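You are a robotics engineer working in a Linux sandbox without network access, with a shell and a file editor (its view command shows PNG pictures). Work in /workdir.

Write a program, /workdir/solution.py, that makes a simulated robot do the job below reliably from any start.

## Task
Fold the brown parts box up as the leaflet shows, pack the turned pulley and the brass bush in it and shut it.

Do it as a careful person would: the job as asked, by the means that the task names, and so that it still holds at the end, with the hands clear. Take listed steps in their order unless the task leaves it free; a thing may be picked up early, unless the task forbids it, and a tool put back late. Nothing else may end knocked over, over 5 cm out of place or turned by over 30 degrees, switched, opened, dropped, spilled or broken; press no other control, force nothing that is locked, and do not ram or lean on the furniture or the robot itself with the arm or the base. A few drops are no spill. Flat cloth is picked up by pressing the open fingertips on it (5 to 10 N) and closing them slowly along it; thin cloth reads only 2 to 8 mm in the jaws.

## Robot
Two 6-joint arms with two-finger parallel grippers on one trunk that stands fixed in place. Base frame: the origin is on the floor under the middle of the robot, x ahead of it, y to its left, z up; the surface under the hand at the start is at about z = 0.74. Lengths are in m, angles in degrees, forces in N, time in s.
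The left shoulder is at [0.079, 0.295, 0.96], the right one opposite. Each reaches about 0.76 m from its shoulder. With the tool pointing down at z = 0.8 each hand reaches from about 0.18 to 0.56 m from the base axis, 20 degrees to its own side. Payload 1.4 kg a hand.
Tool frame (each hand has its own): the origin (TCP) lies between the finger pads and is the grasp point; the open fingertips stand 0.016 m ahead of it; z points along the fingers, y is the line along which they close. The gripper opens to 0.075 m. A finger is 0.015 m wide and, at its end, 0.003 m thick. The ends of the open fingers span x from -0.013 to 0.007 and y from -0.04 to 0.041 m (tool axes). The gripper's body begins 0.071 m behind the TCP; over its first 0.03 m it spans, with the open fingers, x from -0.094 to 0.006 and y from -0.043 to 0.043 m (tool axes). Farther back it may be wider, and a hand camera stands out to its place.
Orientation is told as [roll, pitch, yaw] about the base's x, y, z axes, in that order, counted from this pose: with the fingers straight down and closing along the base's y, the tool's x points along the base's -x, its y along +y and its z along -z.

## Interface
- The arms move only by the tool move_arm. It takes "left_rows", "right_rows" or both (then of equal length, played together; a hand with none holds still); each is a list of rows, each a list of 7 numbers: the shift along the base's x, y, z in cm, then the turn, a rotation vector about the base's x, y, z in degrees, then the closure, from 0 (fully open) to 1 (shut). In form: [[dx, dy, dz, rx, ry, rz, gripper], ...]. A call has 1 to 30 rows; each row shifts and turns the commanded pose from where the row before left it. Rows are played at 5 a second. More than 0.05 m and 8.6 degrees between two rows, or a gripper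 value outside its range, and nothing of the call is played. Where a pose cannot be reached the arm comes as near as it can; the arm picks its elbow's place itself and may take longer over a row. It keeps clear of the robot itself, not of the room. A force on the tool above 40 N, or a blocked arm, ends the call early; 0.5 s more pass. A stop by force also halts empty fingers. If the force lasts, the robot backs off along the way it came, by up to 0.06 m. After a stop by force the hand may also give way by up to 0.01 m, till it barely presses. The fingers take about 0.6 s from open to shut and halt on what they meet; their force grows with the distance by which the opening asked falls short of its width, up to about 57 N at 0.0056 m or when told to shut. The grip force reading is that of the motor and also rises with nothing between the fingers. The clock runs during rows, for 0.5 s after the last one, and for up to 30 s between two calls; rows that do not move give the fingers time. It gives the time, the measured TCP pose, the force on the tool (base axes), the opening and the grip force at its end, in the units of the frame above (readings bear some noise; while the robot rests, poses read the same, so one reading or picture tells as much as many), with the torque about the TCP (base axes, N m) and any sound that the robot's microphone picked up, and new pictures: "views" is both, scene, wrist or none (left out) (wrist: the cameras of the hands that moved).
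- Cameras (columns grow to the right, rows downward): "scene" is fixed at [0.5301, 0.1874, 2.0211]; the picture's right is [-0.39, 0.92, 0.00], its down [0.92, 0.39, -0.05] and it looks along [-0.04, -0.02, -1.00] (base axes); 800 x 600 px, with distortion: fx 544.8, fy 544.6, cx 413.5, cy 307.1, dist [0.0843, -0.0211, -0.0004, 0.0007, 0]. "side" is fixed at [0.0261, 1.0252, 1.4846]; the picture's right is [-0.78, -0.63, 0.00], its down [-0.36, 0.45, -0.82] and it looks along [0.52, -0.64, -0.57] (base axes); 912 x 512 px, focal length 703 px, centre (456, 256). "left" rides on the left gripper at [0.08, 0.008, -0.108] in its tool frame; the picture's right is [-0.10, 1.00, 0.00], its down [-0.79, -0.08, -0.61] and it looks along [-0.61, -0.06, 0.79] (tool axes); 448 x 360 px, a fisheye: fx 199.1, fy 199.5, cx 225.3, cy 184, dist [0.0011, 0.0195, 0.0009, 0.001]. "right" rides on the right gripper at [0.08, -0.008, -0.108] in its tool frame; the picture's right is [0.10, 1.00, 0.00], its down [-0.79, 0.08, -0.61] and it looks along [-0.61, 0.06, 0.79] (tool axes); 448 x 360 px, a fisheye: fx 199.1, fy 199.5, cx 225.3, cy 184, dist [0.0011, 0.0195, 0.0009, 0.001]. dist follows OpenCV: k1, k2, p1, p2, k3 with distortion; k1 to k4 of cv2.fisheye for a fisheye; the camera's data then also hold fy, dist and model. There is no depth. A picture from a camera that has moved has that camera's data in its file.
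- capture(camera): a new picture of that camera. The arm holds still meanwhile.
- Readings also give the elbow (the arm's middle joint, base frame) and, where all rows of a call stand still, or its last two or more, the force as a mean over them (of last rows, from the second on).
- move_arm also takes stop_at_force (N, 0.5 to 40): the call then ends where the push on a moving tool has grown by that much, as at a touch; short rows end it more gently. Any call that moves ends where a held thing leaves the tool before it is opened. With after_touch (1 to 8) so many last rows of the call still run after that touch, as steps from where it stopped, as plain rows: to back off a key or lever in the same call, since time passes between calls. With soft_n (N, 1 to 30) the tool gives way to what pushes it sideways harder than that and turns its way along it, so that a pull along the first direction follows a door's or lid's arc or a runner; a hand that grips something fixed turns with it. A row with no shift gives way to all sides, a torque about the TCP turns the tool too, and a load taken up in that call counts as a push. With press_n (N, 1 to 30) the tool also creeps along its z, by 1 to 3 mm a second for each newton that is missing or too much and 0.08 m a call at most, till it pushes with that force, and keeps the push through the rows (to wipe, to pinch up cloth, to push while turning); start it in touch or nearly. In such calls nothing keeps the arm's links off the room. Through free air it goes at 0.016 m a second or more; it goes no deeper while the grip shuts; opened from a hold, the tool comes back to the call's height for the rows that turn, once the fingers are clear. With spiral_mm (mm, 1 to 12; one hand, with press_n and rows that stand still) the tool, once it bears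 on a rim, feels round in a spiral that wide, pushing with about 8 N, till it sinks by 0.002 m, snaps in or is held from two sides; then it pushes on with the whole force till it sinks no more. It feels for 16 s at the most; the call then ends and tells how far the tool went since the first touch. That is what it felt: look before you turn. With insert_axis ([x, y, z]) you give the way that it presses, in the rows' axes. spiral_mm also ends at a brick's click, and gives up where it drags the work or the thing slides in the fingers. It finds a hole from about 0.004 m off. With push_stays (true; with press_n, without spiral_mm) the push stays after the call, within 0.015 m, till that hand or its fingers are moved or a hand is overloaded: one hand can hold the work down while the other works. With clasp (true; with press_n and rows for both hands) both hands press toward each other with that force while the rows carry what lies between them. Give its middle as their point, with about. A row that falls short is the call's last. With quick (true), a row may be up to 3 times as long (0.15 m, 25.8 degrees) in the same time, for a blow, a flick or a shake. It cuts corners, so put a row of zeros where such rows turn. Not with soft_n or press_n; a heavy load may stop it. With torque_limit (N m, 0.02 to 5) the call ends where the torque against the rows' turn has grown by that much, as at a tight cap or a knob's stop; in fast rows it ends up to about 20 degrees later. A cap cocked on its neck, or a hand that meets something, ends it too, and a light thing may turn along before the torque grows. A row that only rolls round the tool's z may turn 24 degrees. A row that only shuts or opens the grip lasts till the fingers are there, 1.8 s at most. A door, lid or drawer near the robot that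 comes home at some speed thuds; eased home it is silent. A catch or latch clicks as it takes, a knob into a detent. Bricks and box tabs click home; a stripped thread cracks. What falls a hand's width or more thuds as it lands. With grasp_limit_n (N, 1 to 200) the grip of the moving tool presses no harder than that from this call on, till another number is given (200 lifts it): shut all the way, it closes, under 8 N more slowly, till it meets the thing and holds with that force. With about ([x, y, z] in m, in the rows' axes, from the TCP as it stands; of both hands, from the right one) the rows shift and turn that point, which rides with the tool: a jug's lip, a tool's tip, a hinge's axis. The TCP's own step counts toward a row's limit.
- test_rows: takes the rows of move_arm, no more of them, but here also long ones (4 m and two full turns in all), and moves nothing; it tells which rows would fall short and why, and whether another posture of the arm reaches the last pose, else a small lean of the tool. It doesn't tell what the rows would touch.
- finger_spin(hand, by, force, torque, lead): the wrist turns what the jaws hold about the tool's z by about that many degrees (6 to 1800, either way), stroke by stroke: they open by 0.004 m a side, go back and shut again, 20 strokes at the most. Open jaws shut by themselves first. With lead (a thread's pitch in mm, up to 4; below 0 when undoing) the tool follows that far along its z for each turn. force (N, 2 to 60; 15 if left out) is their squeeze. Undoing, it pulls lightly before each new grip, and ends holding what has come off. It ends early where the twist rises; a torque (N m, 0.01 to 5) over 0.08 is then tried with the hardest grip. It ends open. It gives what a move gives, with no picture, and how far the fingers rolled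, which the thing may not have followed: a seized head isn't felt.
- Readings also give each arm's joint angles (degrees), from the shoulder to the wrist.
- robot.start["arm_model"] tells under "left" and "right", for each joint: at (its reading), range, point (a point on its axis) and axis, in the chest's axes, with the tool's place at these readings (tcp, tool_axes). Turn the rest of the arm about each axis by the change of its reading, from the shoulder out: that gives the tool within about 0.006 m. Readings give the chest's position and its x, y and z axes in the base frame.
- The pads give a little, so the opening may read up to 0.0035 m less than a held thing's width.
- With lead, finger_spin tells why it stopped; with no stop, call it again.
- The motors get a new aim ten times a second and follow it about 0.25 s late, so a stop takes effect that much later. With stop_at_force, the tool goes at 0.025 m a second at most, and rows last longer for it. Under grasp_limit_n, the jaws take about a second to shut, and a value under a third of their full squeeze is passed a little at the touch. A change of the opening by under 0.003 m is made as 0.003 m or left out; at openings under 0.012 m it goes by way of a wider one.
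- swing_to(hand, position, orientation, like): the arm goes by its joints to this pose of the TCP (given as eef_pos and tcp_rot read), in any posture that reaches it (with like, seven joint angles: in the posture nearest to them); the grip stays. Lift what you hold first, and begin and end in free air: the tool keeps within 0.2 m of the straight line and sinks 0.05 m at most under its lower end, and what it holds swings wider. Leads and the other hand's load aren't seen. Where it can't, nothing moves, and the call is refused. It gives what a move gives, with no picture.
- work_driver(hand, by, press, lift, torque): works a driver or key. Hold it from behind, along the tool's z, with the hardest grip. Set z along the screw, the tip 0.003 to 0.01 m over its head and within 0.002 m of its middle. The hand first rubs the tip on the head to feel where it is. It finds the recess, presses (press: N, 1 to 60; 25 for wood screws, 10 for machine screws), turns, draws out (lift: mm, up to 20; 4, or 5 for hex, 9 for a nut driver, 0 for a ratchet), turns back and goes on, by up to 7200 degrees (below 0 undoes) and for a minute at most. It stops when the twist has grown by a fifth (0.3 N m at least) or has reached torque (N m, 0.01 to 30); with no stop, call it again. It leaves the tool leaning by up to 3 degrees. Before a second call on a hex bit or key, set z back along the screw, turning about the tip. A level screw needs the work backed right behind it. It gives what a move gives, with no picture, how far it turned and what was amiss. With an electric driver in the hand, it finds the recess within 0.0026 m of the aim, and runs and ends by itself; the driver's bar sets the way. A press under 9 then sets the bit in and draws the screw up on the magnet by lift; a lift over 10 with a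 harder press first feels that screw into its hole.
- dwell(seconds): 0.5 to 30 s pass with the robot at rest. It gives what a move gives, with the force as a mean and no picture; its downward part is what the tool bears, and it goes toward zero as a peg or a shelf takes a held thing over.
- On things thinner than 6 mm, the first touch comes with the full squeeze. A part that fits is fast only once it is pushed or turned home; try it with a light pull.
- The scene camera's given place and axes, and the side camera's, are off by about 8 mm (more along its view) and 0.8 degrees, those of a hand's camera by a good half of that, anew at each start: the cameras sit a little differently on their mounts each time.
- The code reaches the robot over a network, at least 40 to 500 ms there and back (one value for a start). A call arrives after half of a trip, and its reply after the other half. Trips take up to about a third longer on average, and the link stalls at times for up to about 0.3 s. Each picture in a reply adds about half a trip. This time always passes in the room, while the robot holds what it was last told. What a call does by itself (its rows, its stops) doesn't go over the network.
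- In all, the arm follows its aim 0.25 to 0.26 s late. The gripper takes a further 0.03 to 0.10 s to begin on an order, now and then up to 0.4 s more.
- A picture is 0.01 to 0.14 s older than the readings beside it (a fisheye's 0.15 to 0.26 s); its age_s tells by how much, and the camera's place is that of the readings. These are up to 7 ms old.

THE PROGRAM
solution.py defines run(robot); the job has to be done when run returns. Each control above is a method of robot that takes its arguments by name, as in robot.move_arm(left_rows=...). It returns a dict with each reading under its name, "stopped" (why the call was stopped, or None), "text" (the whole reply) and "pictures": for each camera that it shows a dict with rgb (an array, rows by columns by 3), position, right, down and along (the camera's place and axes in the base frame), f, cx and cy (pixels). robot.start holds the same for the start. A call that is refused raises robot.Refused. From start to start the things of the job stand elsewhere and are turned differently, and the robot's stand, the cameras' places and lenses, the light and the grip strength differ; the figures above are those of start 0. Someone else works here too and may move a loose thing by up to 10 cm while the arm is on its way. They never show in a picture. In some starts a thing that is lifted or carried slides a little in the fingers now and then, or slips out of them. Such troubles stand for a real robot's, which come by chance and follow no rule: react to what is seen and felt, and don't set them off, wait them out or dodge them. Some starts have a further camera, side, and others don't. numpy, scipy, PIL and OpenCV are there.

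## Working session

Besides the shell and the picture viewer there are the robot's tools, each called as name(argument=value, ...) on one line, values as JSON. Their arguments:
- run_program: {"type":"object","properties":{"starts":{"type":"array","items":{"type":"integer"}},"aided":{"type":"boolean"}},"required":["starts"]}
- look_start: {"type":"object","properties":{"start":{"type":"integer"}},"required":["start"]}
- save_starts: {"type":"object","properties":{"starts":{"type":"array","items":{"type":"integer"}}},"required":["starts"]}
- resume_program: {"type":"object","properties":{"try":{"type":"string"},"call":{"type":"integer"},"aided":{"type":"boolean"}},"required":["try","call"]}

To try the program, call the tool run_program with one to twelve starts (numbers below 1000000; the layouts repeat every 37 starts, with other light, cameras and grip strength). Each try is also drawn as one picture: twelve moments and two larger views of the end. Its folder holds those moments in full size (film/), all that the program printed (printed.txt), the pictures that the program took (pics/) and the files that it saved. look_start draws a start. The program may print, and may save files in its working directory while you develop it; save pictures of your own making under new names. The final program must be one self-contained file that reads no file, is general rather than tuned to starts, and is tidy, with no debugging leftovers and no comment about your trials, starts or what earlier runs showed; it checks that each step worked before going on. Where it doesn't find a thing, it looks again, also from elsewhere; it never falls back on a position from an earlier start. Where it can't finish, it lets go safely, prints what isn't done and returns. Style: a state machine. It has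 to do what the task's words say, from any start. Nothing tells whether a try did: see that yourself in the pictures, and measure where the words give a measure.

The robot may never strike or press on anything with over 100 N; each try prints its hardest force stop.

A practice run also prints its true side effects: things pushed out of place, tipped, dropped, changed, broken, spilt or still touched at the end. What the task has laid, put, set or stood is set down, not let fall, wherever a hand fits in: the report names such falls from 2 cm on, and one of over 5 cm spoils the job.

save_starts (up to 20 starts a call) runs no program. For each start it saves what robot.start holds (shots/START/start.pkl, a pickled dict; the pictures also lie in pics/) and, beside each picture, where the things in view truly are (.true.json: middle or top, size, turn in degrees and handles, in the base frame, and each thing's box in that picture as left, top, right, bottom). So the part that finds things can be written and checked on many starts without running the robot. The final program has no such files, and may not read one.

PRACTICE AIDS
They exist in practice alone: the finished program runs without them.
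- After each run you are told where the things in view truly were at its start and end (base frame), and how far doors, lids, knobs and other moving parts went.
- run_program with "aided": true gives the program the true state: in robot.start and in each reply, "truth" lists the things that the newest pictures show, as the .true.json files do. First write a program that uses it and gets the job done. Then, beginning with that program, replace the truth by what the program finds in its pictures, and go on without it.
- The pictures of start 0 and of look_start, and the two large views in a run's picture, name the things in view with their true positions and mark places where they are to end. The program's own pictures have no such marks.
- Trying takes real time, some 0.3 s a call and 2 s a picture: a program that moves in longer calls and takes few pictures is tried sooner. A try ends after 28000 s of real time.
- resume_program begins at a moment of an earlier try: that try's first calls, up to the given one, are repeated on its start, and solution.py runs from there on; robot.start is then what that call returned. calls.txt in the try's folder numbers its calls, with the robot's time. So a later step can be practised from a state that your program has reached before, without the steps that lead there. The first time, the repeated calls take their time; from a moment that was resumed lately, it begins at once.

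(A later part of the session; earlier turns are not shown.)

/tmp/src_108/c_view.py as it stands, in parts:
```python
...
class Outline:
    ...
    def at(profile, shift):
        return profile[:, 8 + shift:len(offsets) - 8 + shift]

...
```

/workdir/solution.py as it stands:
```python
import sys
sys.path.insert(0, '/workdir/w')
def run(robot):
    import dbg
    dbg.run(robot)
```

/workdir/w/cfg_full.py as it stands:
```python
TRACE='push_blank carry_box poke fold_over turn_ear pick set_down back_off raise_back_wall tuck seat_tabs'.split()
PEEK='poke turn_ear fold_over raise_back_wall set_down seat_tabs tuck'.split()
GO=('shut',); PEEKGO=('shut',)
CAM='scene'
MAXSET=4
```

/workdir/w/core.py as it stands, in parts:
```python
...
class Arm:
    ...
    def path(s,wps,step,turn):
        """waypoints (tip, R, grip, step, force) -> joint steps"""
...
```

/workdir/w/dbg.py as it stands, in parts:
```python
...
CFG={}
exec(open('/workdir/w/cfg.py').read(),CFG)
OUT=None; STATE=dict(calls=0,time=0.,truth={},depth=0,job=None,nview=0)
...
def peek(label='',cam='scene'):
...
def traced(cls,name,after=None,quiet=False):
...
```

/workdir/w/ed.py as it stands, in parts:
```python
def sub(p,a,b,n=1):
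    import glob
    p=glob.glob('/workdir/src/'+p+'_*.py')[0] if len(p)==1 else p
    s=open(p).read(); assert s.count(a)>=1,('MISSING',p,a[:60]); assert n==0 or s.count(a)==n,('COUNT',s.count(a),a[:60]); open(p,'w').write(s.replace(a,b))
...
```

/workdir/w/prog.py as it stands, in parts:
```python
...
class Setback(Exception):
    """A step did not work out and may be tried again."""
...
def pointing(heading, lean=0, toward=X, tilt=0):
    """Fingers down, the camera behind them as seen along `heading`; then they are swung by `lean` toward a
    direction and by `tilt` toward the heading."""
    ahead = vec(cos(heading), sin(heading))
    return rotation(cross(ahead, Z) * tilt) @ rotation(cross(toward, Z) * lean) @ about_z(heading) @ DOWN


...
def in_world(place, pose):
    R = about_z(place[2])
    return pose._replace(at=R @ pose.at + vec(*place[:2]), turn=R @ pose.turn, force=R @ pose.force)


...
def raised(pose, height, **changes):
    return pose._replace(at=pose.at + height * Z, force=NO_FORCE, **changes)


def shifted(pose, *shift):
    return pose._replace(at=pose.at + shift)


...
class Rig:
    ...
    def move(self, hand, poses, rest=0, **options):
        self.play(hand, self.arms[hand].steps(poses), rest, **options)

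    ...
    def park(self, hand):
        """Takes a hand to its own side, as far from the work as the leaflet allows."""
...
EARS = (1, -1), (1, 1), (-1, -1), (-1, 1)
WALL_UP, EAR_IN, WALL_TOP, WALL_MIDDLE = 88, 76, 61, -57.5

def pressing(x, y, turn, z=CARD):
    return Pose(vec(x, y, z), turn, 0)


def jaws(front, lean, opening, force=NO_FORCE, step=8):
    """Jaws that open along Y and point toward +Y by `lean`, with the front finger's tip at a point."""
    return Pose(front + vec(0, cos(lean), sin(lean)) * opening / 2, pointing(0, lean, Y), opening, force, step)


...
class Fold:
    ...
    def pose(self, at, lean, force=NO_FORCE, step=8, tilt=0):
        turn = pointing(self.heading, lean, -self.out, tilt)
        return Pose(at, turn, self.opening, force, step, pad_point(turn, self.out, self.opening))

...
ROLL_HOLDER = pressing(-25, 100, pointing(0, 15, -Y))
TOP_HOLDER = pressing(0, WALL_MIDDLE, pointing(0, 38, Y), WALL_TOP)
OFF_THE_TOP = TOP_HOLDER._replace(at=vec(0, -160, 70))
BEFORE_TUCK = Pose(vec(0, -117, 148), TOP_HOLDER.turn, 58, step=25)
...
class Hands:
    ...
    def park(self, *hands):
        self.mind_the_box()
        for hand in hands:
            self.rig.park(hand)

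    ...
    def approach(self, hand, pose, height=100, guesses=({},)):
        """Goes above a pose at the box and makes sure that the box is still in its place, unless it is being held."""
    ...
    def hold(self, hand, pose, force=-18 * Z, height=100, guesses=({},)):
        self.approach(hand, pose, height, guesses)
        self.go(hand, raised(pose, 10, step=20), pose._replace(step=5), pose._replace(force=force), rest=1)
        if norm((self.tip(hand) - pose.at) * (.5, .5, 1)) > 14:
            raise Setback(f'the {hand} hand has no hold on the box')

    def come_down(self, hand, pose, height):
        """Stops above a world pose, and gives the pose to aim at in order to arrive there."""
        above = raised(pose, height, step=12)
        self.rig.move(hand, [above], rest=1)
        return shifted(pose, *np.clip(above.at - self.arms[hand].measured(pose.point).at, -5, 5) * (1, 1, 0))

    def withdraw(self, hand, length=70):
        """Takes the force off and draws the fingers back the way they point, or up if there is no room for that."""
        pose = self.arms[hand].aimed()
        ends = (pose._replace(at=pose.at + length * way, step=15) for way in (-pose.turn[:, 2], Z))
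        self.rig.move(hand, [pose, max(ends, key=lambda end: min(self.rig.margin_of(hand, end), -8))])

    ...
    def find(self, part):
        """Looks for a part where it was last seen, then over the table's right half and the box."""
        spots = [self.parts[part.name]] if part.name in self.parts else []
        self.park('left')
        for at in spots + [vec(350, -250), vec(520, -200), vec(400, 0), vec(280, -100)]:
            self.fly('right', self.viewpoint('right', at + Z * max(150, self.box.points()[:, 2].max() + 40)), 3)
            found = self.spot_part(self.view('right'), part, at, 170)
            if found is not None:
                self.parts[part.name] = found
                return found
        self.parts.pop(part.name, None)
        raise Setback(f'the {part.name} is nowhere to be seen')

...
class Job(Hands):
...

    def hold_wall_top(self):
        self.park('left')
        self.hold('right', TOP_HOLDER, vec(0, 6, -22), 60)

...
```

```bash
cd /workdir; cat src/a_base.py
```

```text
"""Fold the brown parts box, pack the pulley and the bush in it and shut it.

Lengths are in mm, angles in degrees and forces in N. "World" is the robot's base frame with z counted from the
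table top. The box frame lies in the middle of the box's bottom: X across it, Y toward the lid, Z up.
"""
from collections import Counter, namedtuple
from contextlib import suppress
from copy import copy
from itertools import product

import cv2
import numpy as np
from scipy import ndimage
from scipy.spatial import cKDTree

HANDS = ('left', 'right')
TABLE_TOP = np.array([0, 0, 740.])
X, Y, Z = np.eye(3)


class Setback(Exception):
    """A step did not work out and may be tried again."""


class NoWay(Setback):
    """A hand cannot get to a pose."""


class Dropped(Setback):
    """A part left the fingers."""


# ---------------------------------------------------------------- geometry

def vec(x, y, z=0.):
    return np.array([x, y, z], float)


def sin(degrees):
    return np.sin(np.radians(degrees))


def cos(degrees):
    return np.cos(np.radians(degrees))


def atan2(y, x):
    return np.degrees(np.arctan2(y, x))


def wrap(degrees):
    return (degrees + 180) % 360 - 180


def norm(v):
    return np.sqrt(np.sum(np.square(v), -1))


def dot(a, b):
    return np.sum(a * b, -1)


def cross(a, b):
    return a[..., [1, 2, 0]] * b[..., [2, 0, 1]] - a[..., [2, 0, 1]] * b[..., [1, 2, 0]]


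def rotation(turn):
    """The matrix of a rotation vector."""
    return cv2.Rodrigues(np.radians(turn))[0]


def turn_of(R):
    """The rotation vector of a matrix."""
    w = vec(R[2, 1] - R[1, 2], R[0, 2] - R[2, 0], R[1, 0] - R[0, 1]) / 2
    size = norm(w)
    if size < 1e-3:
        return np.degrees(w if np.trace(R) > 0 else cv2.Rodrigues(R)[0].ravel())
    return w / size * atan2(size, (np.trace(R) - 1) / 2)


def about_z(yaw):
    c, s = cos(yaw), sin(yaw)
    return np.stack([c, -s, 0 * c, s, c, 0 * c, 0 * c, 0 * c, 0 * c + 1], -1).reshape(np.shape(yaw) + (3, 3))


def nearest_rotation(M):
    u, _, v = np.linalg.svd(np.array(M, float))
    return u @ v


def placed(places, points):
    """Where points (n, 3) of the box frame are when the box is at places (..., 3), each x, y and yaw."""
    places = np.asarray(places)
    return points @ about_z(places[..., 2]).swapaxes(-1, -2) + (places * (1, 1, 0))[..., None, :]


def distance(places, goal):
    """How far places are from a goal, with a degree counted as 2.5 mm."""
    offset = places - goal
    return np.hypot(norm(offset[..., :2]), 2.5 * wrap(offset[..., 2]))


def way_between(start, end, count):
    return start + np.linspace(0, 1, count)[:, None] * vec(*(end - start)[:2], wrap(end[2] - start[2]))


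def grid(*axes):
    return np.stack(np.meshgrid(*axes, indexing='ij'), -1).reshape(-1, len(axes)).astype(float)


def span(half, step):
    return np.arange(-half, half + step / 2, step)


def sweep(start, end, step):
    """Even values from start to end that lie no more than a step apart."""
    return np.linspace(start, end, int(abs(end - start) / step) + 2)


def other(hand):
    return HANDS[hand == 'left']


# ---------------------------------------------------------------- the box

CARD = 3.
Panel = namedtuple('Panel', 'parent hinge out outline')


def die_cut():
    """The panels of the flat blank: parent, middle of the hinge, direction away from it and outline."""
    def whole(half):
        return half + [(-x, y) for x, y in half[::-1]]

    panels = {
        'bottom': (None, (0, 0), (0, 1), whole([(91.5, -61.5), (91.5, 61.5)])),
        'front wall': ('bottom', (0, -61.5), (0, -1), whole([(93, -61.5), (93, -119.6)])),
        'wall top': ('front wall', (0, -119.6), (0, -1), whole([(89, -119.6), (89, -126.4)])),
        'inner wall': ('wall top', (0, -126.4), (0, -1), whole([
            (88.7, -126.4), (86, -183.6), (68, -183.6), (66, -187), (35, -187), (33, -183.6)])),
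        'back wall': ('bottom', (0, 61.5), (0, 1), whole([(93, 61.5), (93, 119.6)])),
        'lid': ('back wall', (0, 119.6), (0, 1), whole([(87, 119.6), (87, 232.5)])),
        'flap': ('lid', (0, 232.5), (0, 1), whole([(82, 232.5), (70.5, 282.5)]))}
    ear = np.array([(94.7, 58.3), (147.7, 58.3), (147.7, 99.5), (137.6, 118.5), (94.7, 118.5)])
    side = np.array([(91.5, -58.3), (149.7, -58.3), (149.7, 58.3), (91.5, 58.3)])
    wing = np.array([(87, 125.2), (97.4, 128.1), (108.8, 135.7), (121, 151.3), (131.1, 169.4), (136.8, 183.5),
                     (136.8, 207), (87, 226.2)])
    for name, sx in zip(HANDS, (-1, 1)):
        panels[name + ' side'] = 'bottom', (91.5 * sx, 0), (sx, 0), side * (sx, 1)
        panels[name + ' wing'] = 'lid', (87 * sx, 191), (sx, 0), wing * (sx, 1)
        for end, sy in ('front', -1), ('back', 1):
            panels[f'{name} {end} ear'] = name + ' side', (121 * sx, 58.3 * sy), (0, sy), ear * (sx, sy)
    return {name: Panel(parent, vec(*hinge, CARD / 2), vec(*out), np.array(outline, float))
            for name, (parent, hinge, out, outline) in panels.items()}


PANELS = die_cut()
NAMES = list(PANELS)
BLANK_CORNER = np.array([-200, -240])
BLANK_MIDDLE = vec(0, 45)


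def draw_blank():
    """A map of the flat blank with 1 mm cells that holds each panel's number, or -1."""
    cells = np.full((580, 400), -1, np.int32)
    for number, panel in enumerate(PANELS.values()):
        cv2.fillPoly(cells, [np.rint(panel.outline - BLANK_CORNER).astype(np.int32)], number)
    return cells


BLANK = draw_blank()
BLANK_DEPTH = ndimage.distance_transform_edt(ndimage.binary_closing(BLANK >= 0, iterations=2))


def on_blank(cells, points):
    """What a map of the flat blank holds at these points."""
    column, row = np.moveaxis(np.rint(points[..., :2] - BLANK_CORNER).astype(int), -1, 0)
    return cells[np.clip(row, 0, len(cells) - 1), np.clip(column, 0, cells.shape[1] - 1)]


def panel_frame(name, angles):
    """The rotation and shift that take a panel from the flat blank to its folded place."""
    R, shift = np.eye(3), np.zeros(3)
    while name != 'bottom':
        panel = PANELS[name]
        if angles.get(name):
            fold = rotation(cross(panel.out, Z) * angles[name])
            R, shift = fold @ R, fold @ (shift - panel.hinge) + panel.hinge
        name = panel.parent
    return R, shift


def folded(name, points, angles):
    """Where points of a panel, given on the flat blank, are with the hinges at these angles."""
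    R, shift = panel_frame(name, angles)
    return np.asarray(points, float) @ R.T + shift


def card_points(angles, step=20):
    """Points spread over the whole card."""
    flat = grid(np.linspace(-146, 146, 300 // step + 1), np.linspace(-182, 280, 470 // step + 1), [CARD / 2])
    owner = on_blank(BLANK, flat)
    return np.vstack([folded(name, flat[owner == number], angles) for number, name in enumerate(NAMES)])


def springs_back_to(held):
    """The angle at which a crease stays after it was held at a larger one."""
    return max(0., .65 * (held - 11.4))
```

```bash
cd /workdir; cat > w/cfg.py <<'E'
TRACE=[]
PEEK=[]
GO=(); PEEKGO=()
CAM='scene'
RESUME='/workdir/runs/108_start25/s_466.pkl'
MAXSET=0
def script(job,dbg):
    import prog, numpy as np
    from prog import vec,pointing,Y,Z,Pose,raised,shifted,TOP_HOLDER,jaws
    job.park('left'); job.approach('right',TOP_HOLDER,60)
    def show(l):
        r=dbg.STATE['reply']
        dbg.log(l,job.tip('right'),'op',job.arms['right'].opening,'F',np.array(r['right_contact_force']))
    for w,dys in (7,(0,-3,3,6,-6)),(0,(-3,-6,0)):
        for dy in dys:
            p=jaws(vec(0,-64.5+dy,56.7),38,w,step=5) if w else shifted(TOP_HOLDER,0,dy,0)._replace(step=5)
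            dbg.log('---',w,dy,p.at)
            job.go('right',raised(p,12,step=20),rest=1); show('above')
            job.go('right',p,rest=1); show('at')
            job.go('right',p._replace(force=-8*Z),rest=1); show('8')
            job.go('right',p._replace(force=vec(0,6,-22)),rest=1); show('full'); dbg.peek()
            job.go('right',p,raised(p,20))
E
./build
```

```text
(no output)
```

resume_program(try="108_start25", call=466, aided=true)

```text
start 25: the program ran to its end; ended at 1128 s after 51 calls; force stops 0; side effects: none; picture: runs/110_start25/film.png
truly, at the start (base frame, m): brown parts box middle [0.471, 0.198, 0.741], turned -85.0 degrees; turned pulley middle [0.283, 0.055, 0.748], turned 76.0 degrees; brown parts box inside top [0.473, 0.199, 0.743], turned -85.0 degrees; brass bush middle [0.397, -0.066, 0.749], turned 19.0 degrees; brown parts box inner wall middle [0.317, 0.186, 0.741], turned to -0.0 degrees (shut 90.0, open 0.0); brown parts box wall top middle [0.349, 0.188, 0.741], turned to -0.0 degrees (shut 90.0, open 0.0); brown parts box front wall middle [0.381, 0.191, 0.741], turned to -0.0 degrees (shut 90.0, open 0.0); brown parts box left front ear middle [0.374, 0.311, 0.741], turned to -0.0 degrees (shut 90.0, open 0.0); brown parts box right front ear middle [0.394, 0.071, 0.741], turned to -0.0 degrees (shut 90.0, open 0.0); brown parts box left side middle [0.461, 0.319, 0.741], turned to -0.0 degrees (shut 90.0, open 0.0); brown parts box right side middle [0.481, 0.078, 0.741], turned to -0.0 degrees (shut 90.0, open 0.0); brown parts box back wall middle [0.562, 0.206, 0.741], turned to -0.0 degrees (shut 90.0, open 0.0); brown parts box left back ear middle [0.549, 0.326, 0.741], turned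 to 0.0 degrees (shut 90.0, open 0.0); brown parts box right back ear middle [0.569, 0.085, 0.741], turned to 0.0 degrees (shut 90.0, open 0.0)
truly, at the end (base frame, m): brown parts box middle [0.369, -0.057, 0.742], turned 1.0 degrees; turned pulley middle [0.561, -0.231, 0.748], turned 24.0 degrees; brown parts box inside top [0.369, -0.055, 0.743], turned 1.0 degrees; brass bush middle [0.52, -0.3, 0.749], turned -18.0 degrees; brown parts box wall top middle [0.369, -0.116, 0.8], turned to 80.6 degrees (shut 90.0, open 0.0); brown parts box front wall middle [0.369, -0.119, 0.771], turned to 89.6 degrees (shut 90.0, open 0.0); brown parts box inner wall middle [0.369, -0.112, 0.772], turned to 98.6 degrees (shut 90.0, open 0.0); brown parts box left front ear middle [0.307, -0.116, 0.771], turned to 89.6 degrees (shut 90.0, open 0.0); brown parts box left side middle [0.277, -0.058, 0.771], turned to 89.3 degrees (shut 90.0, open 0.0); brown parts box right side middle [0.46, -0.056, 0.771], turned to 89.7 degrees (shut 90.0, open 0.0); brown parts box left back ear middle [0.306, 0.002, 0.771], turned to 87.1 degrees (shut 90.0, open 0.0); brown parts box right back ear middle [0.43, 0.003, 0.771], turned to 87.6 degrees (shut 90.0, open 0.0); brown parts box back wall middle [0.368, 0.034, 0.742], turned to 0.0 degrees (shut 90.0, open 0.0); brown parts box lid middle [0.367, 0.119, 0.742], turned to -0.0 degrees (shut 90.0, open 0.0); brown parts box left lid wing middle [0.284, 0.121, 0.762], turned to 102.6 degrees (shut 90.0, open 0.0); brown parts box right lid wing middle [0.45, 0.123, 0.762], turned to 99.8 degrees (shut 90.0, open 0.0)
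truly, parts that move: brown parts box inner wall turns from 90 (shut) to 0 (open) degrees: -0 at the start, -0 to 99.1 on the way, 98.6 at the end; brown parts box wall top turns from 90 (shut) to 0 (open) degrees: -0 at the start, -0 to 80.6 on the way, 80.6 at the end; brown parts box front wall turns from 90 (shut) to 0 (open) degrees: -0 at the start, -0 to 90.5 on the way, 89.6 at the end; brown parts box left front ear turns from 90 (shut) to 0 (open) degrees: -0 at the start, -0 to 90.1 on the way, 89.6 at the end; brown parts box right front ear turns from 90 (shut) to 0 (open) degrees: -0 at the start, -0 to -0 on the way, -0 at the end; brown parts box left side turns from 90 (shut) to 0 (open) degrees: -0 at the start, -0 to 89.3 on the way, 89.3 at the end; brown parts box right side turns from 90 (shut) to 0 (open) degrees: -0 at the start, -0 to 89.8 on the way, 89.7 at the end; brown parts box back wall turns from 90 (shut) to 0 (open) degrees: -0 at the start, -0.1 to -0 on the way, 0 at the end
```

```bash
cd /workdir; cut -c1-150 runs/110_start25/out.txt | cut -c13-
```

```text
locate v1 r OK  m148 c0.00 s0.00 [355.2 -63.2 0.5] mv [-0.4 -0.0 -0.1] err [-13.8 -0.2 -0.3]
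--- 7 0 [0.0 -61.7 58.9]
above [-1.5 -59.9 69.8] op 6.1 F [-0.4 0.1 -0.1]
at [-0.0 -58.6 64.5] op 5.8 F [-0.7 -2.0 3.7]
8 [-0.6 -59.6 61.9] op 5.5 F [-0.7 -1.1 11.8]
full [-1.6 -58.4 59.1] op 4.9 F [0.6 -4.4 24.7]
TRUE  [369.0 -62.0 0.7]  ls89 rs90 lfe90 lbe87 rbe88 fw90 wt80 iw99 lw103 rw100
--- 7 -3 [0.0 -64.7 58.9]
above [-1.6 -60.8 73.7] op 6.1 F [0.4 0.1 1.5]
at [-0.7 -60.7 62.7] op 5.8 F [-0.3 -0.8 2.9]
8 [-0.9 -63.2 58.3] op 6.4 F [1.3 -0.4 10.8]
full [-2.1 -61.6 55.8] op 7.0 F [1.4 -2.4 21.2]
TRUE    
--- 7 3 [0.0 -58.7 58.9]
above [-1.1 -54.5 74.0] op 6.1 F [-0.9 -1.5 1.0]
at [-0.5 -54.4 65.6] op 5.8 F [-0.4 -1.4 3.6]
8 [-0.6 -55.3 63.1] op 5.5 F [0.4 -2.1 13.6]
full [-1.6 -54.7 60.7] op 4.9 F [0.6 -5.9 24.6]
TRUE    
--- 7 6 [0.0 -55.7 58.9]
above [-1.1 -53.1 69.3] op 6.1 F [0.2 0.1 2.2]
at [0.5 -52.1 65.2] op 5.8 F [-0.6 -2.0 5.5]
8 [0.5 -53.2 63.2] op 5.5 F [0.9 -3.9 12.6]
full [-0.6 -53.2 60.3] op 4.9 F [0.2 -7.8 27.6]
TRUE  [369.0 -60.0 0.7]  
--- 7 -6 [0.0 -67.7 58.9]
above [0.9 -66.1 68.6] op 6.1 F [0.0 -0.1 0.4]
at [1.1 -66.5 58.4] op 6.1 F [-0.3 0.6 0.6]
8 [-8.9 -77.2 38.0] op 6.1 F [-0.9 -0.7 1.2]
full [-23.4 -92.1 8.9] op 6.1 F [-0.1 0.4 0.4]
TRUE    
--- 0 -3 [0.0 -60.5 61.0]
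above [1.0 -57.9 73.7] op 0.0 F [0.4 -0.3 0.7]
at [-0.0 -58.2 62.1] op 0.0 F [-0.3 -1.3 3.4]
8 [-0.2 -58.7 60.1] op 0.0 F [0.1 -1.8 11.8]
full [-2.5 -57.9 57.3] op 0.0 F [2.0 -4.7 23.2]
TRUE    
--- 0 -6 [0.0 -63.5 61.0]
above [0.6 -59.8 72.6] op 0.0 F [-0.5 -0.4 1.3]
at [0.2 -60.0 60.8] op 0.0 F [-0.2 0.4 2.1]
8 [-0.1 -60.8 59.2] op 0.0 F [-0.6 -0.1 9.2]
full [-1.4 -59.3 56.4] op 0.0 F [0.8 -2.0 22.0]
TRUE  [369.0 -58.0 0.5]  
--- 0 0 [0.0 -57.5 61.0]
above [-1.4 -54.8 71.7] op 0.0 F [-0.5 -0.1 1.8]
at [-0.2 -54.6 63.3] op 0.0 F [0.9 -1.3 5.1]
8 [-0.3 -55.1 60.7] op 0.0 F [1.5 -1.5 12.3]
full [-1.3 -54.6 58.4] op 0.0 F [0.1 -5.1 23.5]
TRUE    
END setbacks {} real 48 s cpu 9 s
```

```bash
cd /workdir; cat > /tmp/e.py <<'E'
import sys; sys.path.insert(0,'/workdir/w')
from ed import *
sub('f',"TOP_HOLDER = pressing(0, WALL_MIDDLE, pointing(0, 38, Y), WALL_TOP)","TOP_HOLDER = Pose(vec(0, -59, WALL_TOP), pointing(0, 38, Y), 7)")
sub('f',"WALL_UP, EAR_IN, WALL_TOP, WALL_MIDDLE = 88, 76, 61, -57.5","WALL_UP, EAR_IN, WALL_TOP = 88, 76, 61")
sub('f',"OFF_THE_TOP = TOP_HOLDER._replace(at=vec(0, -160, 70))","OFF_THE_TOP = Pose(vec(0, -160, 70), TOP_HOLDER.turn, 0)")
sub('h',"""        self.go(hand, raised(pose, 10, step=20), pose._replace(step=5), pose._replace(force=force), rest=1)
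""","""        aim = self.come_down(hand, in_world(self.box.place, pose._replace(force=force)), 12)
        self.rig.move(hand, [raised(aim, 0, step=5), aim], rest=1)
""")
sub('j',"""        self.park('left')
        self.hold('right', TOP_HOLDER, vec(0, 6, -22), 60)
""","""        self.park('left')
        for shift in 0, -4:
            self.hold('right', shifted(TOP_HOLDER, 0, shift, 0), vec(0, 6, -22), 60)
            if self.tip('right')[1] < TOP_HOLDER.at[1] + shift + 5:
                return
            self.withdraw('right')
        raise Setback('the right hand slips off the front wall')
""")
sub('j',"""    def hold_wall_top(self):
""","""    def hold_wall_top(self):
        \"\"\"Holds the box down by its front wall, which leaves the lid room to come over.\"\"\"
""")
E
python3 /tmp/e.py; grep -n WALL_MIDDLE src/*.py; cp w/cfg_full.py w/cfg.py
cat >> w/cfg.py <<'E'
def patch(dbg):
    import prog
    dbg.traced(prog.Job,'hold',after=lambda s,res,hand,pose,*a,**k: pose.at[2]>50 and dbg.log('HOLD',dbg.STATE['state'],pose.at,s.tip(hand)-pose.at,'op',s.arms[hand].opening),quiet=True)
E
cp w/cfg.py w/cfg_full.py; ./build; cat w/dryall; cat w/sm; cat src/c_view.py src/d_track.py
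```

```text
#!/bin/bash
cd /workdir; (python3 w/dry2.py $(seq 0 2 36) > /tmp/d1 2>&1 & python3 w/dry2.py $(seq 1 2 35) > /tmp/d2 2>&1; wait; sort -n /tmp/d1 /tmp/d2 | sed -E "s/'//g; s/ +/ /g" | cut -c1-230 | head -${1:-14})
#!/usr/bin/env python3
"""summary of the last n runs: setbacks, failed looks, stops"""
import sys,glob,re
n=int(sys.argv[1]) if len(sys.argv)>1 else 1
for d in sorted(glob.glob('/workdir/runs/*'))[-n:]:
    try: L=open(d+'/out.txt').read().splitlines()
    except OSError: print(d,'no log'); continue
    st=[l.split()[-1] for l in L if '=====' in l]
    cnt=lambda k:sum(k in l for l in L)
    print(d[14:],'last',st[-1] if st else '-','push',cnt(' push_blank '),'carry',cnt(' carry_box '),'seat',sum('seat_tabs' in l and 'TRUE' not in l for l in L),'FAIL',cnt(' FAIL '),' '.join(L[-1].split()[:2]),L[-1][L[-1].find('real'):])
    state=''
    for k,l in enumerate(L):
        if '=====' in l: state=l.split()[-1]
        if re.search('SETBACK|STOPPED|CRASH|REFUSED|thud|out of reach',l) and not (state=='roll' and 'held thing' in l):
            print('   ',l.split()[0],state,re.sub(r'enter:\d+ ','',' '.join(l.split()[2:]).replace('; the commanded pose is now the measured one',''))[:170], '>'+' '.join(L[k+1].split()[4:])[:70] if 'SETBACK' in l and k+1<len(L) and 'TRUE' in L[k+1] else '')
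# ---------------------------------------------------------------- pictures

class View:
    """A picture, balanced so that the table top is grey of brightness 1, and where it was taken from."""

    BROWN, DARK = .125, .55
    AHEAD = grid(np.arange(200, 720, 8), np.arange(-380, 560, 8), [0])

    def __init__(self, picture, arm=None, table=AHEAD):
        self.lens, self.arm = picture, copy(arm)
        self.fisheye = picture.get('model') == 'fisheye'
        self.camera = stated_camera(picture)
        self.refresh()
        self.rgb = picture['rgb'].astype(np.float32)
        self.rgb /= self.white(table, arm.table_colours if arm else [])
        self.light = self.rgb.mean(2)
        self.chroma = chroma(self.rgb)
        self.brown = (self.chroma > self.BROWN) & (self.light > .2)
        self.votes = np.where(self.brown, 1, np.where(self.light > self.DARK, -1, 0)).astype(np.float32)

    def refresh(self):
        """Takes a hand camera's pose from its arm's latest calibration."""
        if self.arm:
            self.camera = self.arm.camera(self.arm.joints, self.arm.backlash)
        return self

    def white(self, table, earlier):
        """The table's colour in this picture, or in the camera's earlier ones where little of it shows."""
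        earlier.append(self.table_colour(table))
        usual = np.median(earlier, 0)
        change = np.log(earlier[-1] / usual)
        return earlier[-1] if len(earlier) < 3 or (np.ptp(change) < .07 and abs(change.mean()) < .3) else usual

    def table_colour(self, table):
        pixels = self.project(table)
        colours = sample(self.rgb, pixels)
        beyond_fingers = pixels[:, 1] < self.lens['cy'] - 25 if self.fisheye else True
        lit = colours.mean(1) > 25
        colours = colours[lit & beyond_fingers if np.sum(lit & beyond_fingers) > 200 else lit]
        if len(colours) < 30:
            return np.full(3, 110, np.float32)
        colours = colours[chroma(colours) < np.percentile(chroma(colours), 15) + .05]
        level = np.log(colours.mean(1))
        steps = np.linspace(*np.percentile(level, [30, 95]), 20)
        usual = steps[np.argmax((abs(level - steps[:, None]) < .15).sum(1))]
        return np.median(colours[abs(level - usual) < .15], 0)

    def project(self, points, camera=None):
        position, R = camera or self.camera
        x, y, z = np.moveaxis((points - position) @ R, -1, 0)
        k = self.lens.get('dist')
        if self.fisheye:
            r = np.hypot(x, y) + 1e-9
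            angle = np.arctan2(r, z)
            a2 = angle * angle
            scale = angle * (1 + a2 * (k[0] + a2 * (k[1] + a2 * (k[2] + a2 * k[3])))) / r
            u, v = x * scale, y * scale
        else:
            u, v = x / np.maximum(z, 1), y / np.maximum(z, 1)
            if k is not None:
                r2 = np.minimum(u * u + v * v, 1.5)
                scale = 1 + r2 * (k[0] + r2 * (k[1] + r2 * k[4]))
                u, v = (u * scale + 2 * k[2] * u * v + k[3] * (r2 + 2 * u * u),
                        v * scale + 2 * k[3] * u * v + k[2] * (r2 + 2 * v * v))
        f = self.lens['f']
        return np.clip(np.stack([f * u + self.lens['cx'], self.lens.get('fy', f) * v + self.lens['cy']], -1), -3e3, 3e3)


def chroma(rgb):
    return (rgb[..., 0] - rgb[..., 2]) / (rgb.sum(-1) + .05)


def sample(image, pixels):
    """What an image holds at these pixels; 0 outside it."""
    flat = pixels.reshape(-1, 2).astype(np.float32)
    padded = np.pad(flat, ((0, -len(flat) % 1024), (0, 0))).reshape(-1, 1024, 2)
    values = cv2.remap(image, padded, None, cv2.INTER_LINEAR).reshape((-1,) + image.shape[2:])
    return values[:len(flat)].reshape(pixels.shape[:-1] + image.shape[2:])


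# ---------------------------------------------------------------- finding the box in a picture

def rim_of_blank():
    """Points along the outline of each panel, with the outward direction (none at corners) and the panel."""
    rows = []
    for number, panel in enumerate(PANELS.values()):
        following = np.roll(panel.outline, -1, 0)
        sense = np.sign(np.sum(panel.outline[:, 0] * following[:, 1] - panel.outline[:, 1] * following[:, 0]))
        for a, b in zip(panel.outline, following):
            out = cross(vec(*(b - a)), Z) * sense / norm(b - a)
            count = max(1, round(norm(b - a) / 5))
            rows += [[*(a + (b - a) * k / count), CARD / 2, *(out * (k > 0)), number] for k in range(count)]
    rows = np.array(rows)
    return rows[:, :3], rows[:, 3:6], rows[:, 6].astype(int)


RIM, RIM_OUT, RIM_PANEL = rim_of_blank()


class Outline:
    """How the box looks from a camera given in the box frame."""

    def __init__(self, view, camera, angles):
        frames = [panel_frame(name, angles) for name in NAMES]
        R, shift = (np.array(part)[RIM_PANEL] for part in zip(*frames))
        middle, self.face = dot(R, RIM[:, None]) + shift, R[..., 2]
        self.points = middle + self.face * np.sign(dot(camera[0] - middle, self.face))[:, None] * CARD / 2
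        self.out = dot(R, RIM_OUT[:, None])
        self.view, self.camera = view, camera
        self.pixels = view.project(self.points, camera)

    def shadow(self):
        """The pixels that the card covers."""
        mask = np.zeros(self.view.light.shape, np.uint8)
        for number in range(len(NAMES)):
            cv2.fillPoly(mask, [np.rint(self.pixels[RIM_PANEL == number] * 16).astype(np.int32)], 255, shift=4)
        return mask

    def contour(self):
        """Which points lie on the card's outer contour, and the contour's normals in the picture."""
        along = self.view.project(self.points + cross(self.out, self.face), self.camera) - self.pixels
        normal = along[:, ::-1] * (1, -1) / (norm(along)[:, None] + 1e-9)
        outward = dot(self.view.project(self.points + self.out, self.camera) - self.pixels, normal)
        normal *= np.sign(outward)[:, None]
        beyond = sample(self.shadow(), self.pixels[:, None] + normal[:, None] * np.array([[1.6], [3], [6]]))
        return (abs(outward) > .12) & (beyond.max(1) < 128), normal

    def support(self):
        return float(self.view.votes[self.shadow() > 0].sum())

    def conflict(self):
        """The share of the covered pixels that show something other than card."""
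        votes = self.view.votes[cv2.erode(self.shadow(), np.ones((3, 3))) > 0]
        return np.sum(votes < 0) / (np.sum(votes != 0) + 1)

    def spill(self):
        """The share of the contour beyond which the picture still shows card."""
        usable, normal = self.contour()
        votes = sample(self.view.votes, self.pixels[:, None] + normal[:, None] * np.array([[3], [6]]))[usable].min(1)
        return np.sum(votes > .5) / (np.sum(abs(votes) > .5) + 1)


def in_box_frame(place, camera):
    R = about_z(place[2])
    return (camera[0] - vec(*place[:2])) @ R, R.T @ camera[1]


def match_places(view, places, guess, angles):
    """How well the picture agrees with the box being at each of these places."""
    outline = Outline(view, in_box_frame(guess, view.camera), angles)
    ring = (outline.points + 14 * outline.out)[outline.contour()[0]][::3]
    card = card_points(angles, 28)
    points, wanted = np.vstack([card, ring]), np.r_[np.ones(len(card)), -np.ones(len(ring))].astype(np.float32)
    scores = []
    for some in np.array_split(places, len(places) // 2000 + 1):
        votes = sample(view.votes, view.project(placed(some, points))) * wanted
        scores.append(np.where(votes < 0, 2.5 * votes, votes).sum(1))
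    return np.concatenate(scores) / len(points)


def find_edges(view, pixels, normal, reach):
    """Where the brown ends along each normal, within reach, and whether that is a clear edge."""
    offsets = np.arange(-reach - 4, reach + 4.1, .5)
    beside = normal[:, None, None, ::-1] * (1, -1) * np.array([[-1.5], [0], [1.5]])
    colours = sample(view.rgb, pixels[:, None, None] + offsets[:, None, None] * normal[:, None, None] + beside).mean(2)
    light, warmth, brown = colours.mean(2), colours[..., 0] - colours[..., 2], chroma(colours) > view.BROWN

    def at(profile, shift):
        return profile[:, 8 + shift:len(offsets) - 8 + shift]

    inner = at(light, -5)
    drop = (at(warmth, -2) - at(warmth, 2)) / (inner + .05)
    drop *= at(brown, -4) & at(brown, -7) & ~at(brown, 8) & (at(light, 8) > .45) & (inner > .2)
    best = np.argmax(drop, 1)
    rows, peak = np.arange(len(best)), np.clip(best, 1, drop.shape[1] - 2)
    before, top, after = drop[rows, peak - 1], drop[rows, peak], drop[rows, peak + 1]
    finer = np.clip((before - after) / np.minimum(before + after - 2 * top, -1e-6), -1, 1) / 4
    return offsets[8 + peak] + finer, (top > .15) & (best == peak)


Fit = namedtuple('Fit', 'change spread angles matched conflict spill')


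def fit_edges(view, camera, camera_spread, angles, doubts, reaches):
    """Corrects the camera's pose in the box frame and the doubted hinge angles till the edges match."""
    def outline_at(x):
        return Outline(view, (camera[0] + x[:3], camera[1] @ rotation(x[3:6])), angles_at(x))

    def angles_at(x):
        return {**angles, **{name: angles.get(name, 0) + change for name, change in zip(doubts, x[6:])}}

    x = np.zeros(6 + len(doubts))
    prior = np.diag(np.r_[np.zeros(6), [doubt ** -2. for doubt in doubts.values()]])
    prior[:6, :6] = np.linalg.inv(camera_spread)
    for reach in reaches:
        outline = outline_at(x)
        usable, normal = outline.contour()
        miss, clear = find_edges(view, outline.pixels, normal, reach)
        used = usable & clear
        if used.sum() < 25:
            return Fit(x[:6], camera_spread, angles, 0, 1, 1)
        miss = miss[used]
        J = np.stack([dot(outline_at(x + nudge).pixels - outline.pixels, normal)[used] / .05
                      for nudge in .05 * np.eye(len(x))], 1)
        change = np.zeros(len(x))
        for _ in range(6):
            left = miss - J @ change
            scale = max(.5, 1.5 * np.median(abs(left)))
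            weighted = J.T / (4 * (scale ** 2 + left ** 2))
            information = weighted @ J + prior
            change = np.linalg.solve(information, weighted @ miss - prior @ x)
        x = x + change
    outline = outline_at(x)
    return Fit(x[:6], np.linalg.inv(information), angles_at(x), np.sum(abs(left) < 1), outline.conflict(), outline.spill())


class Tracker:
    """Where the box is and how it is folded. The flat blank also serves to calibrate the arms."""

    LOOSE = np.array([20., 20, 5])
    NEARBY = grid(span(132, 12), span(132, 12), span(30, 5))
    CLOSE = grid(span(8, 4), span(8, 4), span(3, 1.5))
    ANYWHERE = grid(np.arange(200, 640, 20), np.arange(-260, 420, 20), np.arange(-180, 180, 8))

    def __init__(self, arms):
        self.arms, self.place, self.angles = arms, None, dict.fromkeys(NAMES, 0)
        self.spread = np.diag(np.r_[Arm.ERROR_SPREAD, Arm.ERROR_SPREAD, self.LOOSE] ** 2)
        self.anchor, self.lessons, self.foreign = None, Counter(), .08

    def search(self, views):
        """The likeliest places of the box on the whole table, each turned another way."""
        guess = vec(400, 100, -90) if self.place is None else self.place
        scores = sum(np.maximum(match_places(view, self.ANYWHERE, guess, self.angles), -.2) for view in views)
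        places = []
        for place in self.ANYWHERE[np.argsort(-scores)[:2000]]:
            if all(abs(wrap(place[2] - known[2])) > 30 for known in places):
                places.append(place)
        return places[:3]

    def predict(self, arm, place):
        """The hand camera in the box frame, how it changes with the unknowns, and its scatter between views."""
        def camera(x):
            return in_box_frame(place + x[-3:], arm.camera(arm.joints, arm.backlash, arm.errors + x[:-3]))

        count = len(arm.errors)
        first = HANDS.index(arm.hand) * count
        now, H = camera(np.zeros(count + 3)), np.zeros((6, len(self.spread)))
        for column, nudge in zip([*range(first, first + count), -3, -2, -1], .01 * np.eye(count + 3)):
            H[:, column] = camera_change(now, camera(nudge)) / .01
        joints = H[:, first:first + 6]
        return now, H, joints @ joints.T * .06 ** 2 + np.diag([.3] * 3 + [.05] * 3) ** 2

    def likeliest(self, view, place, guesses):
        """The guess at the hinges whose outline covers the most card and the least table, and its score."""
        scores = [Outline(view, in_box_frame(place, view.camera), {**self.angles, **guess}).support()
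                  - 1.5 * sum(abs(angle - self.angles[name]) for name, angle in guess.items()) for guess in guesses]
        return guesses[np.argmax(scores)], max(scores)

    def roughly(self, view, guesses):
        """The likeliest place and guess, sought from the expected hinges and from the expected place."""
        found = []
        for guess in {}, self.likeliest(view, self.place, guesses)[0]:
            place = self.place
            for offsets in self.NEARBY, self.CLOSE:
                scores = match_places(view, place + offsets, place, {**self.angles, **guess})
                place = place + offsets[np.argmax(scores - 1e-4 * distance(offsets, 0))]
            found.append((place, *self.likeliest(view, place, guesses)))
            if not guesses[0]:
                break
        return max(found, key=lambda entry: entry[2])[:2]

    def locate(self, view, guesses=({},), calibrate=False):
        """Updates the place, and the hinges for which angles are guessed. False if the box doesn't show."""
        arm, (place, guess) = view.arm, self.roughly(view, guesses)
        camera, H, scatter = self.predict(arm, place)
        angles = {**self.angles, **guess}
        spread = H[:, :-3] @ self.spread[:-3, :-3] @ H[:, :-3].T + H[:, -3:] * self.LOOSE ** 2 @ H[:, -3:].T + scatter
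        doubts = {**{name: 2 for name, angle in angles.items() if angle > 15}, **dict.fromkeys(guess, 8)}
        fit = fit_edges(view, camera, spread, angles, doubts, (16, 12, 8, 5, 3, 3) if calibrate else (8, 6, 4, 3, 3))
        if fit.matched < 40 or fit.conflict > self.foreign or fit.spill > .15:
            return False
        self.place = place + self.LOOSE ** 2 * (H[:, -3:].T @ np.linalg.solve(spread, fit.change))
        self.angles.update({name: fit.angles[name] for name in guess})
        if not calibrate:
            self.anchor = None
        elif fit.matched > 90:
            self.learn(arm, (camera[0] + fit.change[:3], camera[1] @ rotation(fit.change[3:])), fit.spread[:6, :6])
        return True

    def learn(self, arm, seen, seen_spread):
        """A Kalman step on both arms' errors and the place where the blank has been lying."""
        for moved in self.anchor is None, True:
            if moved:
                self.anchor = self.place
                self.spread[-3:], self.spread[:, -3:] = 0, 0
                self.spread[-3:, -3:] = np.diag(self.LOOSE ** 2)
            camera, H, scatter = self.predict(arm, self.anchor)
            surprise, S = camera_change(camera, seen), H @ self.spread @ H.T + scatter + seen_spread
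            if surprise @ np.linalg.solve(S, surprise) < 45:
                gain = self.spread @ H.T @ np.linalg.inv(S)
                self.spread -= gain @ S @ gain.T
                change = gain @ surprise
                for hand, part in zip(HANDS, np.split(change[:-3], 2)):
                    self.arms[hand].errors += part
                self.place = self.anchor = self.anchor + change[-3:]
                self.lessons[arm.hand] += 1
                return

    def points(self):
        return placed(self.place, card_points(self.angles))


def between(ranges, step=4):
    """Guesses for hinges, from their lowest and highest angles."""
    return [dict(zip(ranges, angles)) for angles in product(*(range(low, high + 1, step) for low, high in ranges.values()))]


def camera_change(before, after):
    return np.r_[after[0] - before[0], turn_of(before[1].T @ after[1])]


# ---------------------------------------------------------------- the parts and the room

Part = namedtuple('Part', 'name height grip width flange bore rings chroma slot')
PARTS = (Part('pulley', 17, 4, 54.5, 54.5, 3, (8, 12), (-.12, .09), vec(-36, 3)),
         Part('bush', 18, 8.5, 37, 46.5, 7, (15, 17), (.17, 1), vec(30, 3)))
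PACKING_TILT = 15


def find_part(view, part, middle, reach, allowed):
    """Looks for the part's dark bore in a ring of its metal. Gives its place and how clearly it shows."""
    def metal_at(radius, angle):
        return np.roll(metal, (round(radius * cos(angle) / cell), round(radius * sin(angle) / cell)), (0, 1))

    cell, offsets = 1.5, span(reach + 24, 1.5)
    points = grid(offsets, offsets, [0]) + vec(*middle[:2], part.height)
    colours = sample(view.rgb, view.project(points)).reshape(len(offsets), len(offsets), 3)
    colours = cv2.GaussianBlur(colours, (0, 0), .8)
    light = colours.mean(2)
    metal = light * ((chroma(colours) > part.chroma[0]) & (chroma(colours) < part.chroma[1]))
    rays = [np.max([metal_at(radius, angle) for radius in part.rings], 0) for angle in range(0, 360, 20)]
    ring = np.percentile(rays, (0, 50), 0).reshape(2, -1)
    bore = cv2.GaussianBlur(light, (0, 0), part.bore / cell / 2).ravel()
    clarity = np.sqrt(np.maximum((ring - bore) / (ring + .1), 0).prod(0))
    clarity *= (abs(points - vec(*middle[:2]))[:, :2].max(1) <= reach) & allowed(points)
    best = np.argmax(clarity)
    darkness = np.maximum(ring[0, best] - light.ravel(), 0) * (norm(points - points[best]) < 2 * part.bore) + 1e-9
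    return (darkness @ points / darkness.sum()) * (1, 1, 0), clarity[best]


class Room:
    """A map of the table: how far its top goes and where the leaflet stands."""

    CELL, CORNER, SHAPE, LEAFLET_HEIGHT = 10, np.array([100, -750]), (80, 165), 270

    def __init__(self):
        self.cells = np.c_[grid(*map(np.arange, self.SHAPE)) * self.CELL + self.CORNER, np.zeros(np.prod(self.SHAPE))]
        self.inside, self.apart = np.full(self.SHAPE, 100.), np.full(self.SHAPE, 500.)

    def draw(self, views, box_place):
        def disc(mm):
            return cv2.getStructuringElement(cv2.MORPH_ELLIPSE, (mm // self.CELL,) * 2)

        bare, paper = np.zeros((2,) + self.SHAPE, np.uint8)
        for view in views:
            colours = sample(view.rgb, view.project(self.cells[:, None] + grid(span(3, 3), span(3, 3), [0])))
            light, green = colours.mean(2), colours[..., 1] / (colours.sum(2) + .01) - 1 / 3
            grey = (abs(chroma(colours).mean(1)) < .03) & (abs(green.mean(1)) < .015) & (np.ptp(light, axis=1) < .2)
            grey &= (light.mean(1) > .62) & (light.mean(1) < 1.3)
            bare += cv2.morphologyEx(grey.reshape(self.SHAPE).astype(np.uint8), cv2.MORPH_OPEN, disc(50))
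            paper |= ((light.max(1) > 1.05) & (chroma(colours).min(1) < .1) & ~grey).reshape(self.SHAPE)
        card = on_blank(BLANK, (self.cells - vec(*box_place[:2])) @ about_z(box_place[2])).reshape(self.SHAPE) >= 0
        pieces = ndimage.label(bare | cv2.dilate(card.astype(np.uint8), disc(90)))[0]
        sightings = bare * (pieces == np.bincount(pieces[card]).argmax()) + 2 * card
        top = cv2.fillConvexPoly(np.zeros(self.SHAPE, np.uint8), cv2.convexHull(np.argwhere(sightings)[:, ::-1]), 1)
        self.inside = ndimage.distance_transform_edt(np.pad(top, 1))[1:-1, 1:-1] * self.CELL
        hidden = cv2.morphologyEx((sightings < 2) & cv2.dilate(paper, disc(70)), cv2.MORPH_OPEN, disc(70))
        pieces, count = ndimage.label(hidden & top)
        sizes = ndimage.sum(paper, pieces, range(1, count + 1))
        if count and max(sizes) * self.CELL ** 2 > 80 * 80:
            self.apart = ndimage.distance_transform_edt(pieces != 1 + np.argmax(sizes)) * self.CELL

    def lookup(self, cells, points):
        index = np.rint((points[..., :2] - self.CORNER) / self.CELL).astype(int)
        return cells[np.clip(index[..., 0], 0, self.SHAPE[0] - 1), np.clip(index[..., 1], 0, self.SHAPE[1] - 1)]

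    def on_table(self, points):
        """How far points are from the table's edges."""
        return self.lookup(self.inside, points)

    def from_leaflet(self, points):
        """How far points are from the leaflet, which leans away from the robot."""
        above = np.maximum(points[..., 2] - self.LEAFLET_HEIGHT, 0)
        return np.hypot(self.lookup(self.apart, points - .2 * (points[..., 2] - above)[..., None] * X), above)

    def gap(self, balls):
        return (self.from_leaflet(balls) - RADII).min(-1)
```

```bash
cd /workdir; timeout 500 python3 w/dry2.py 25 3; ./build final; wc solution.py; cp -r src /tmp/src_111
```

```text
  2105  12587 106083 solution.py
```

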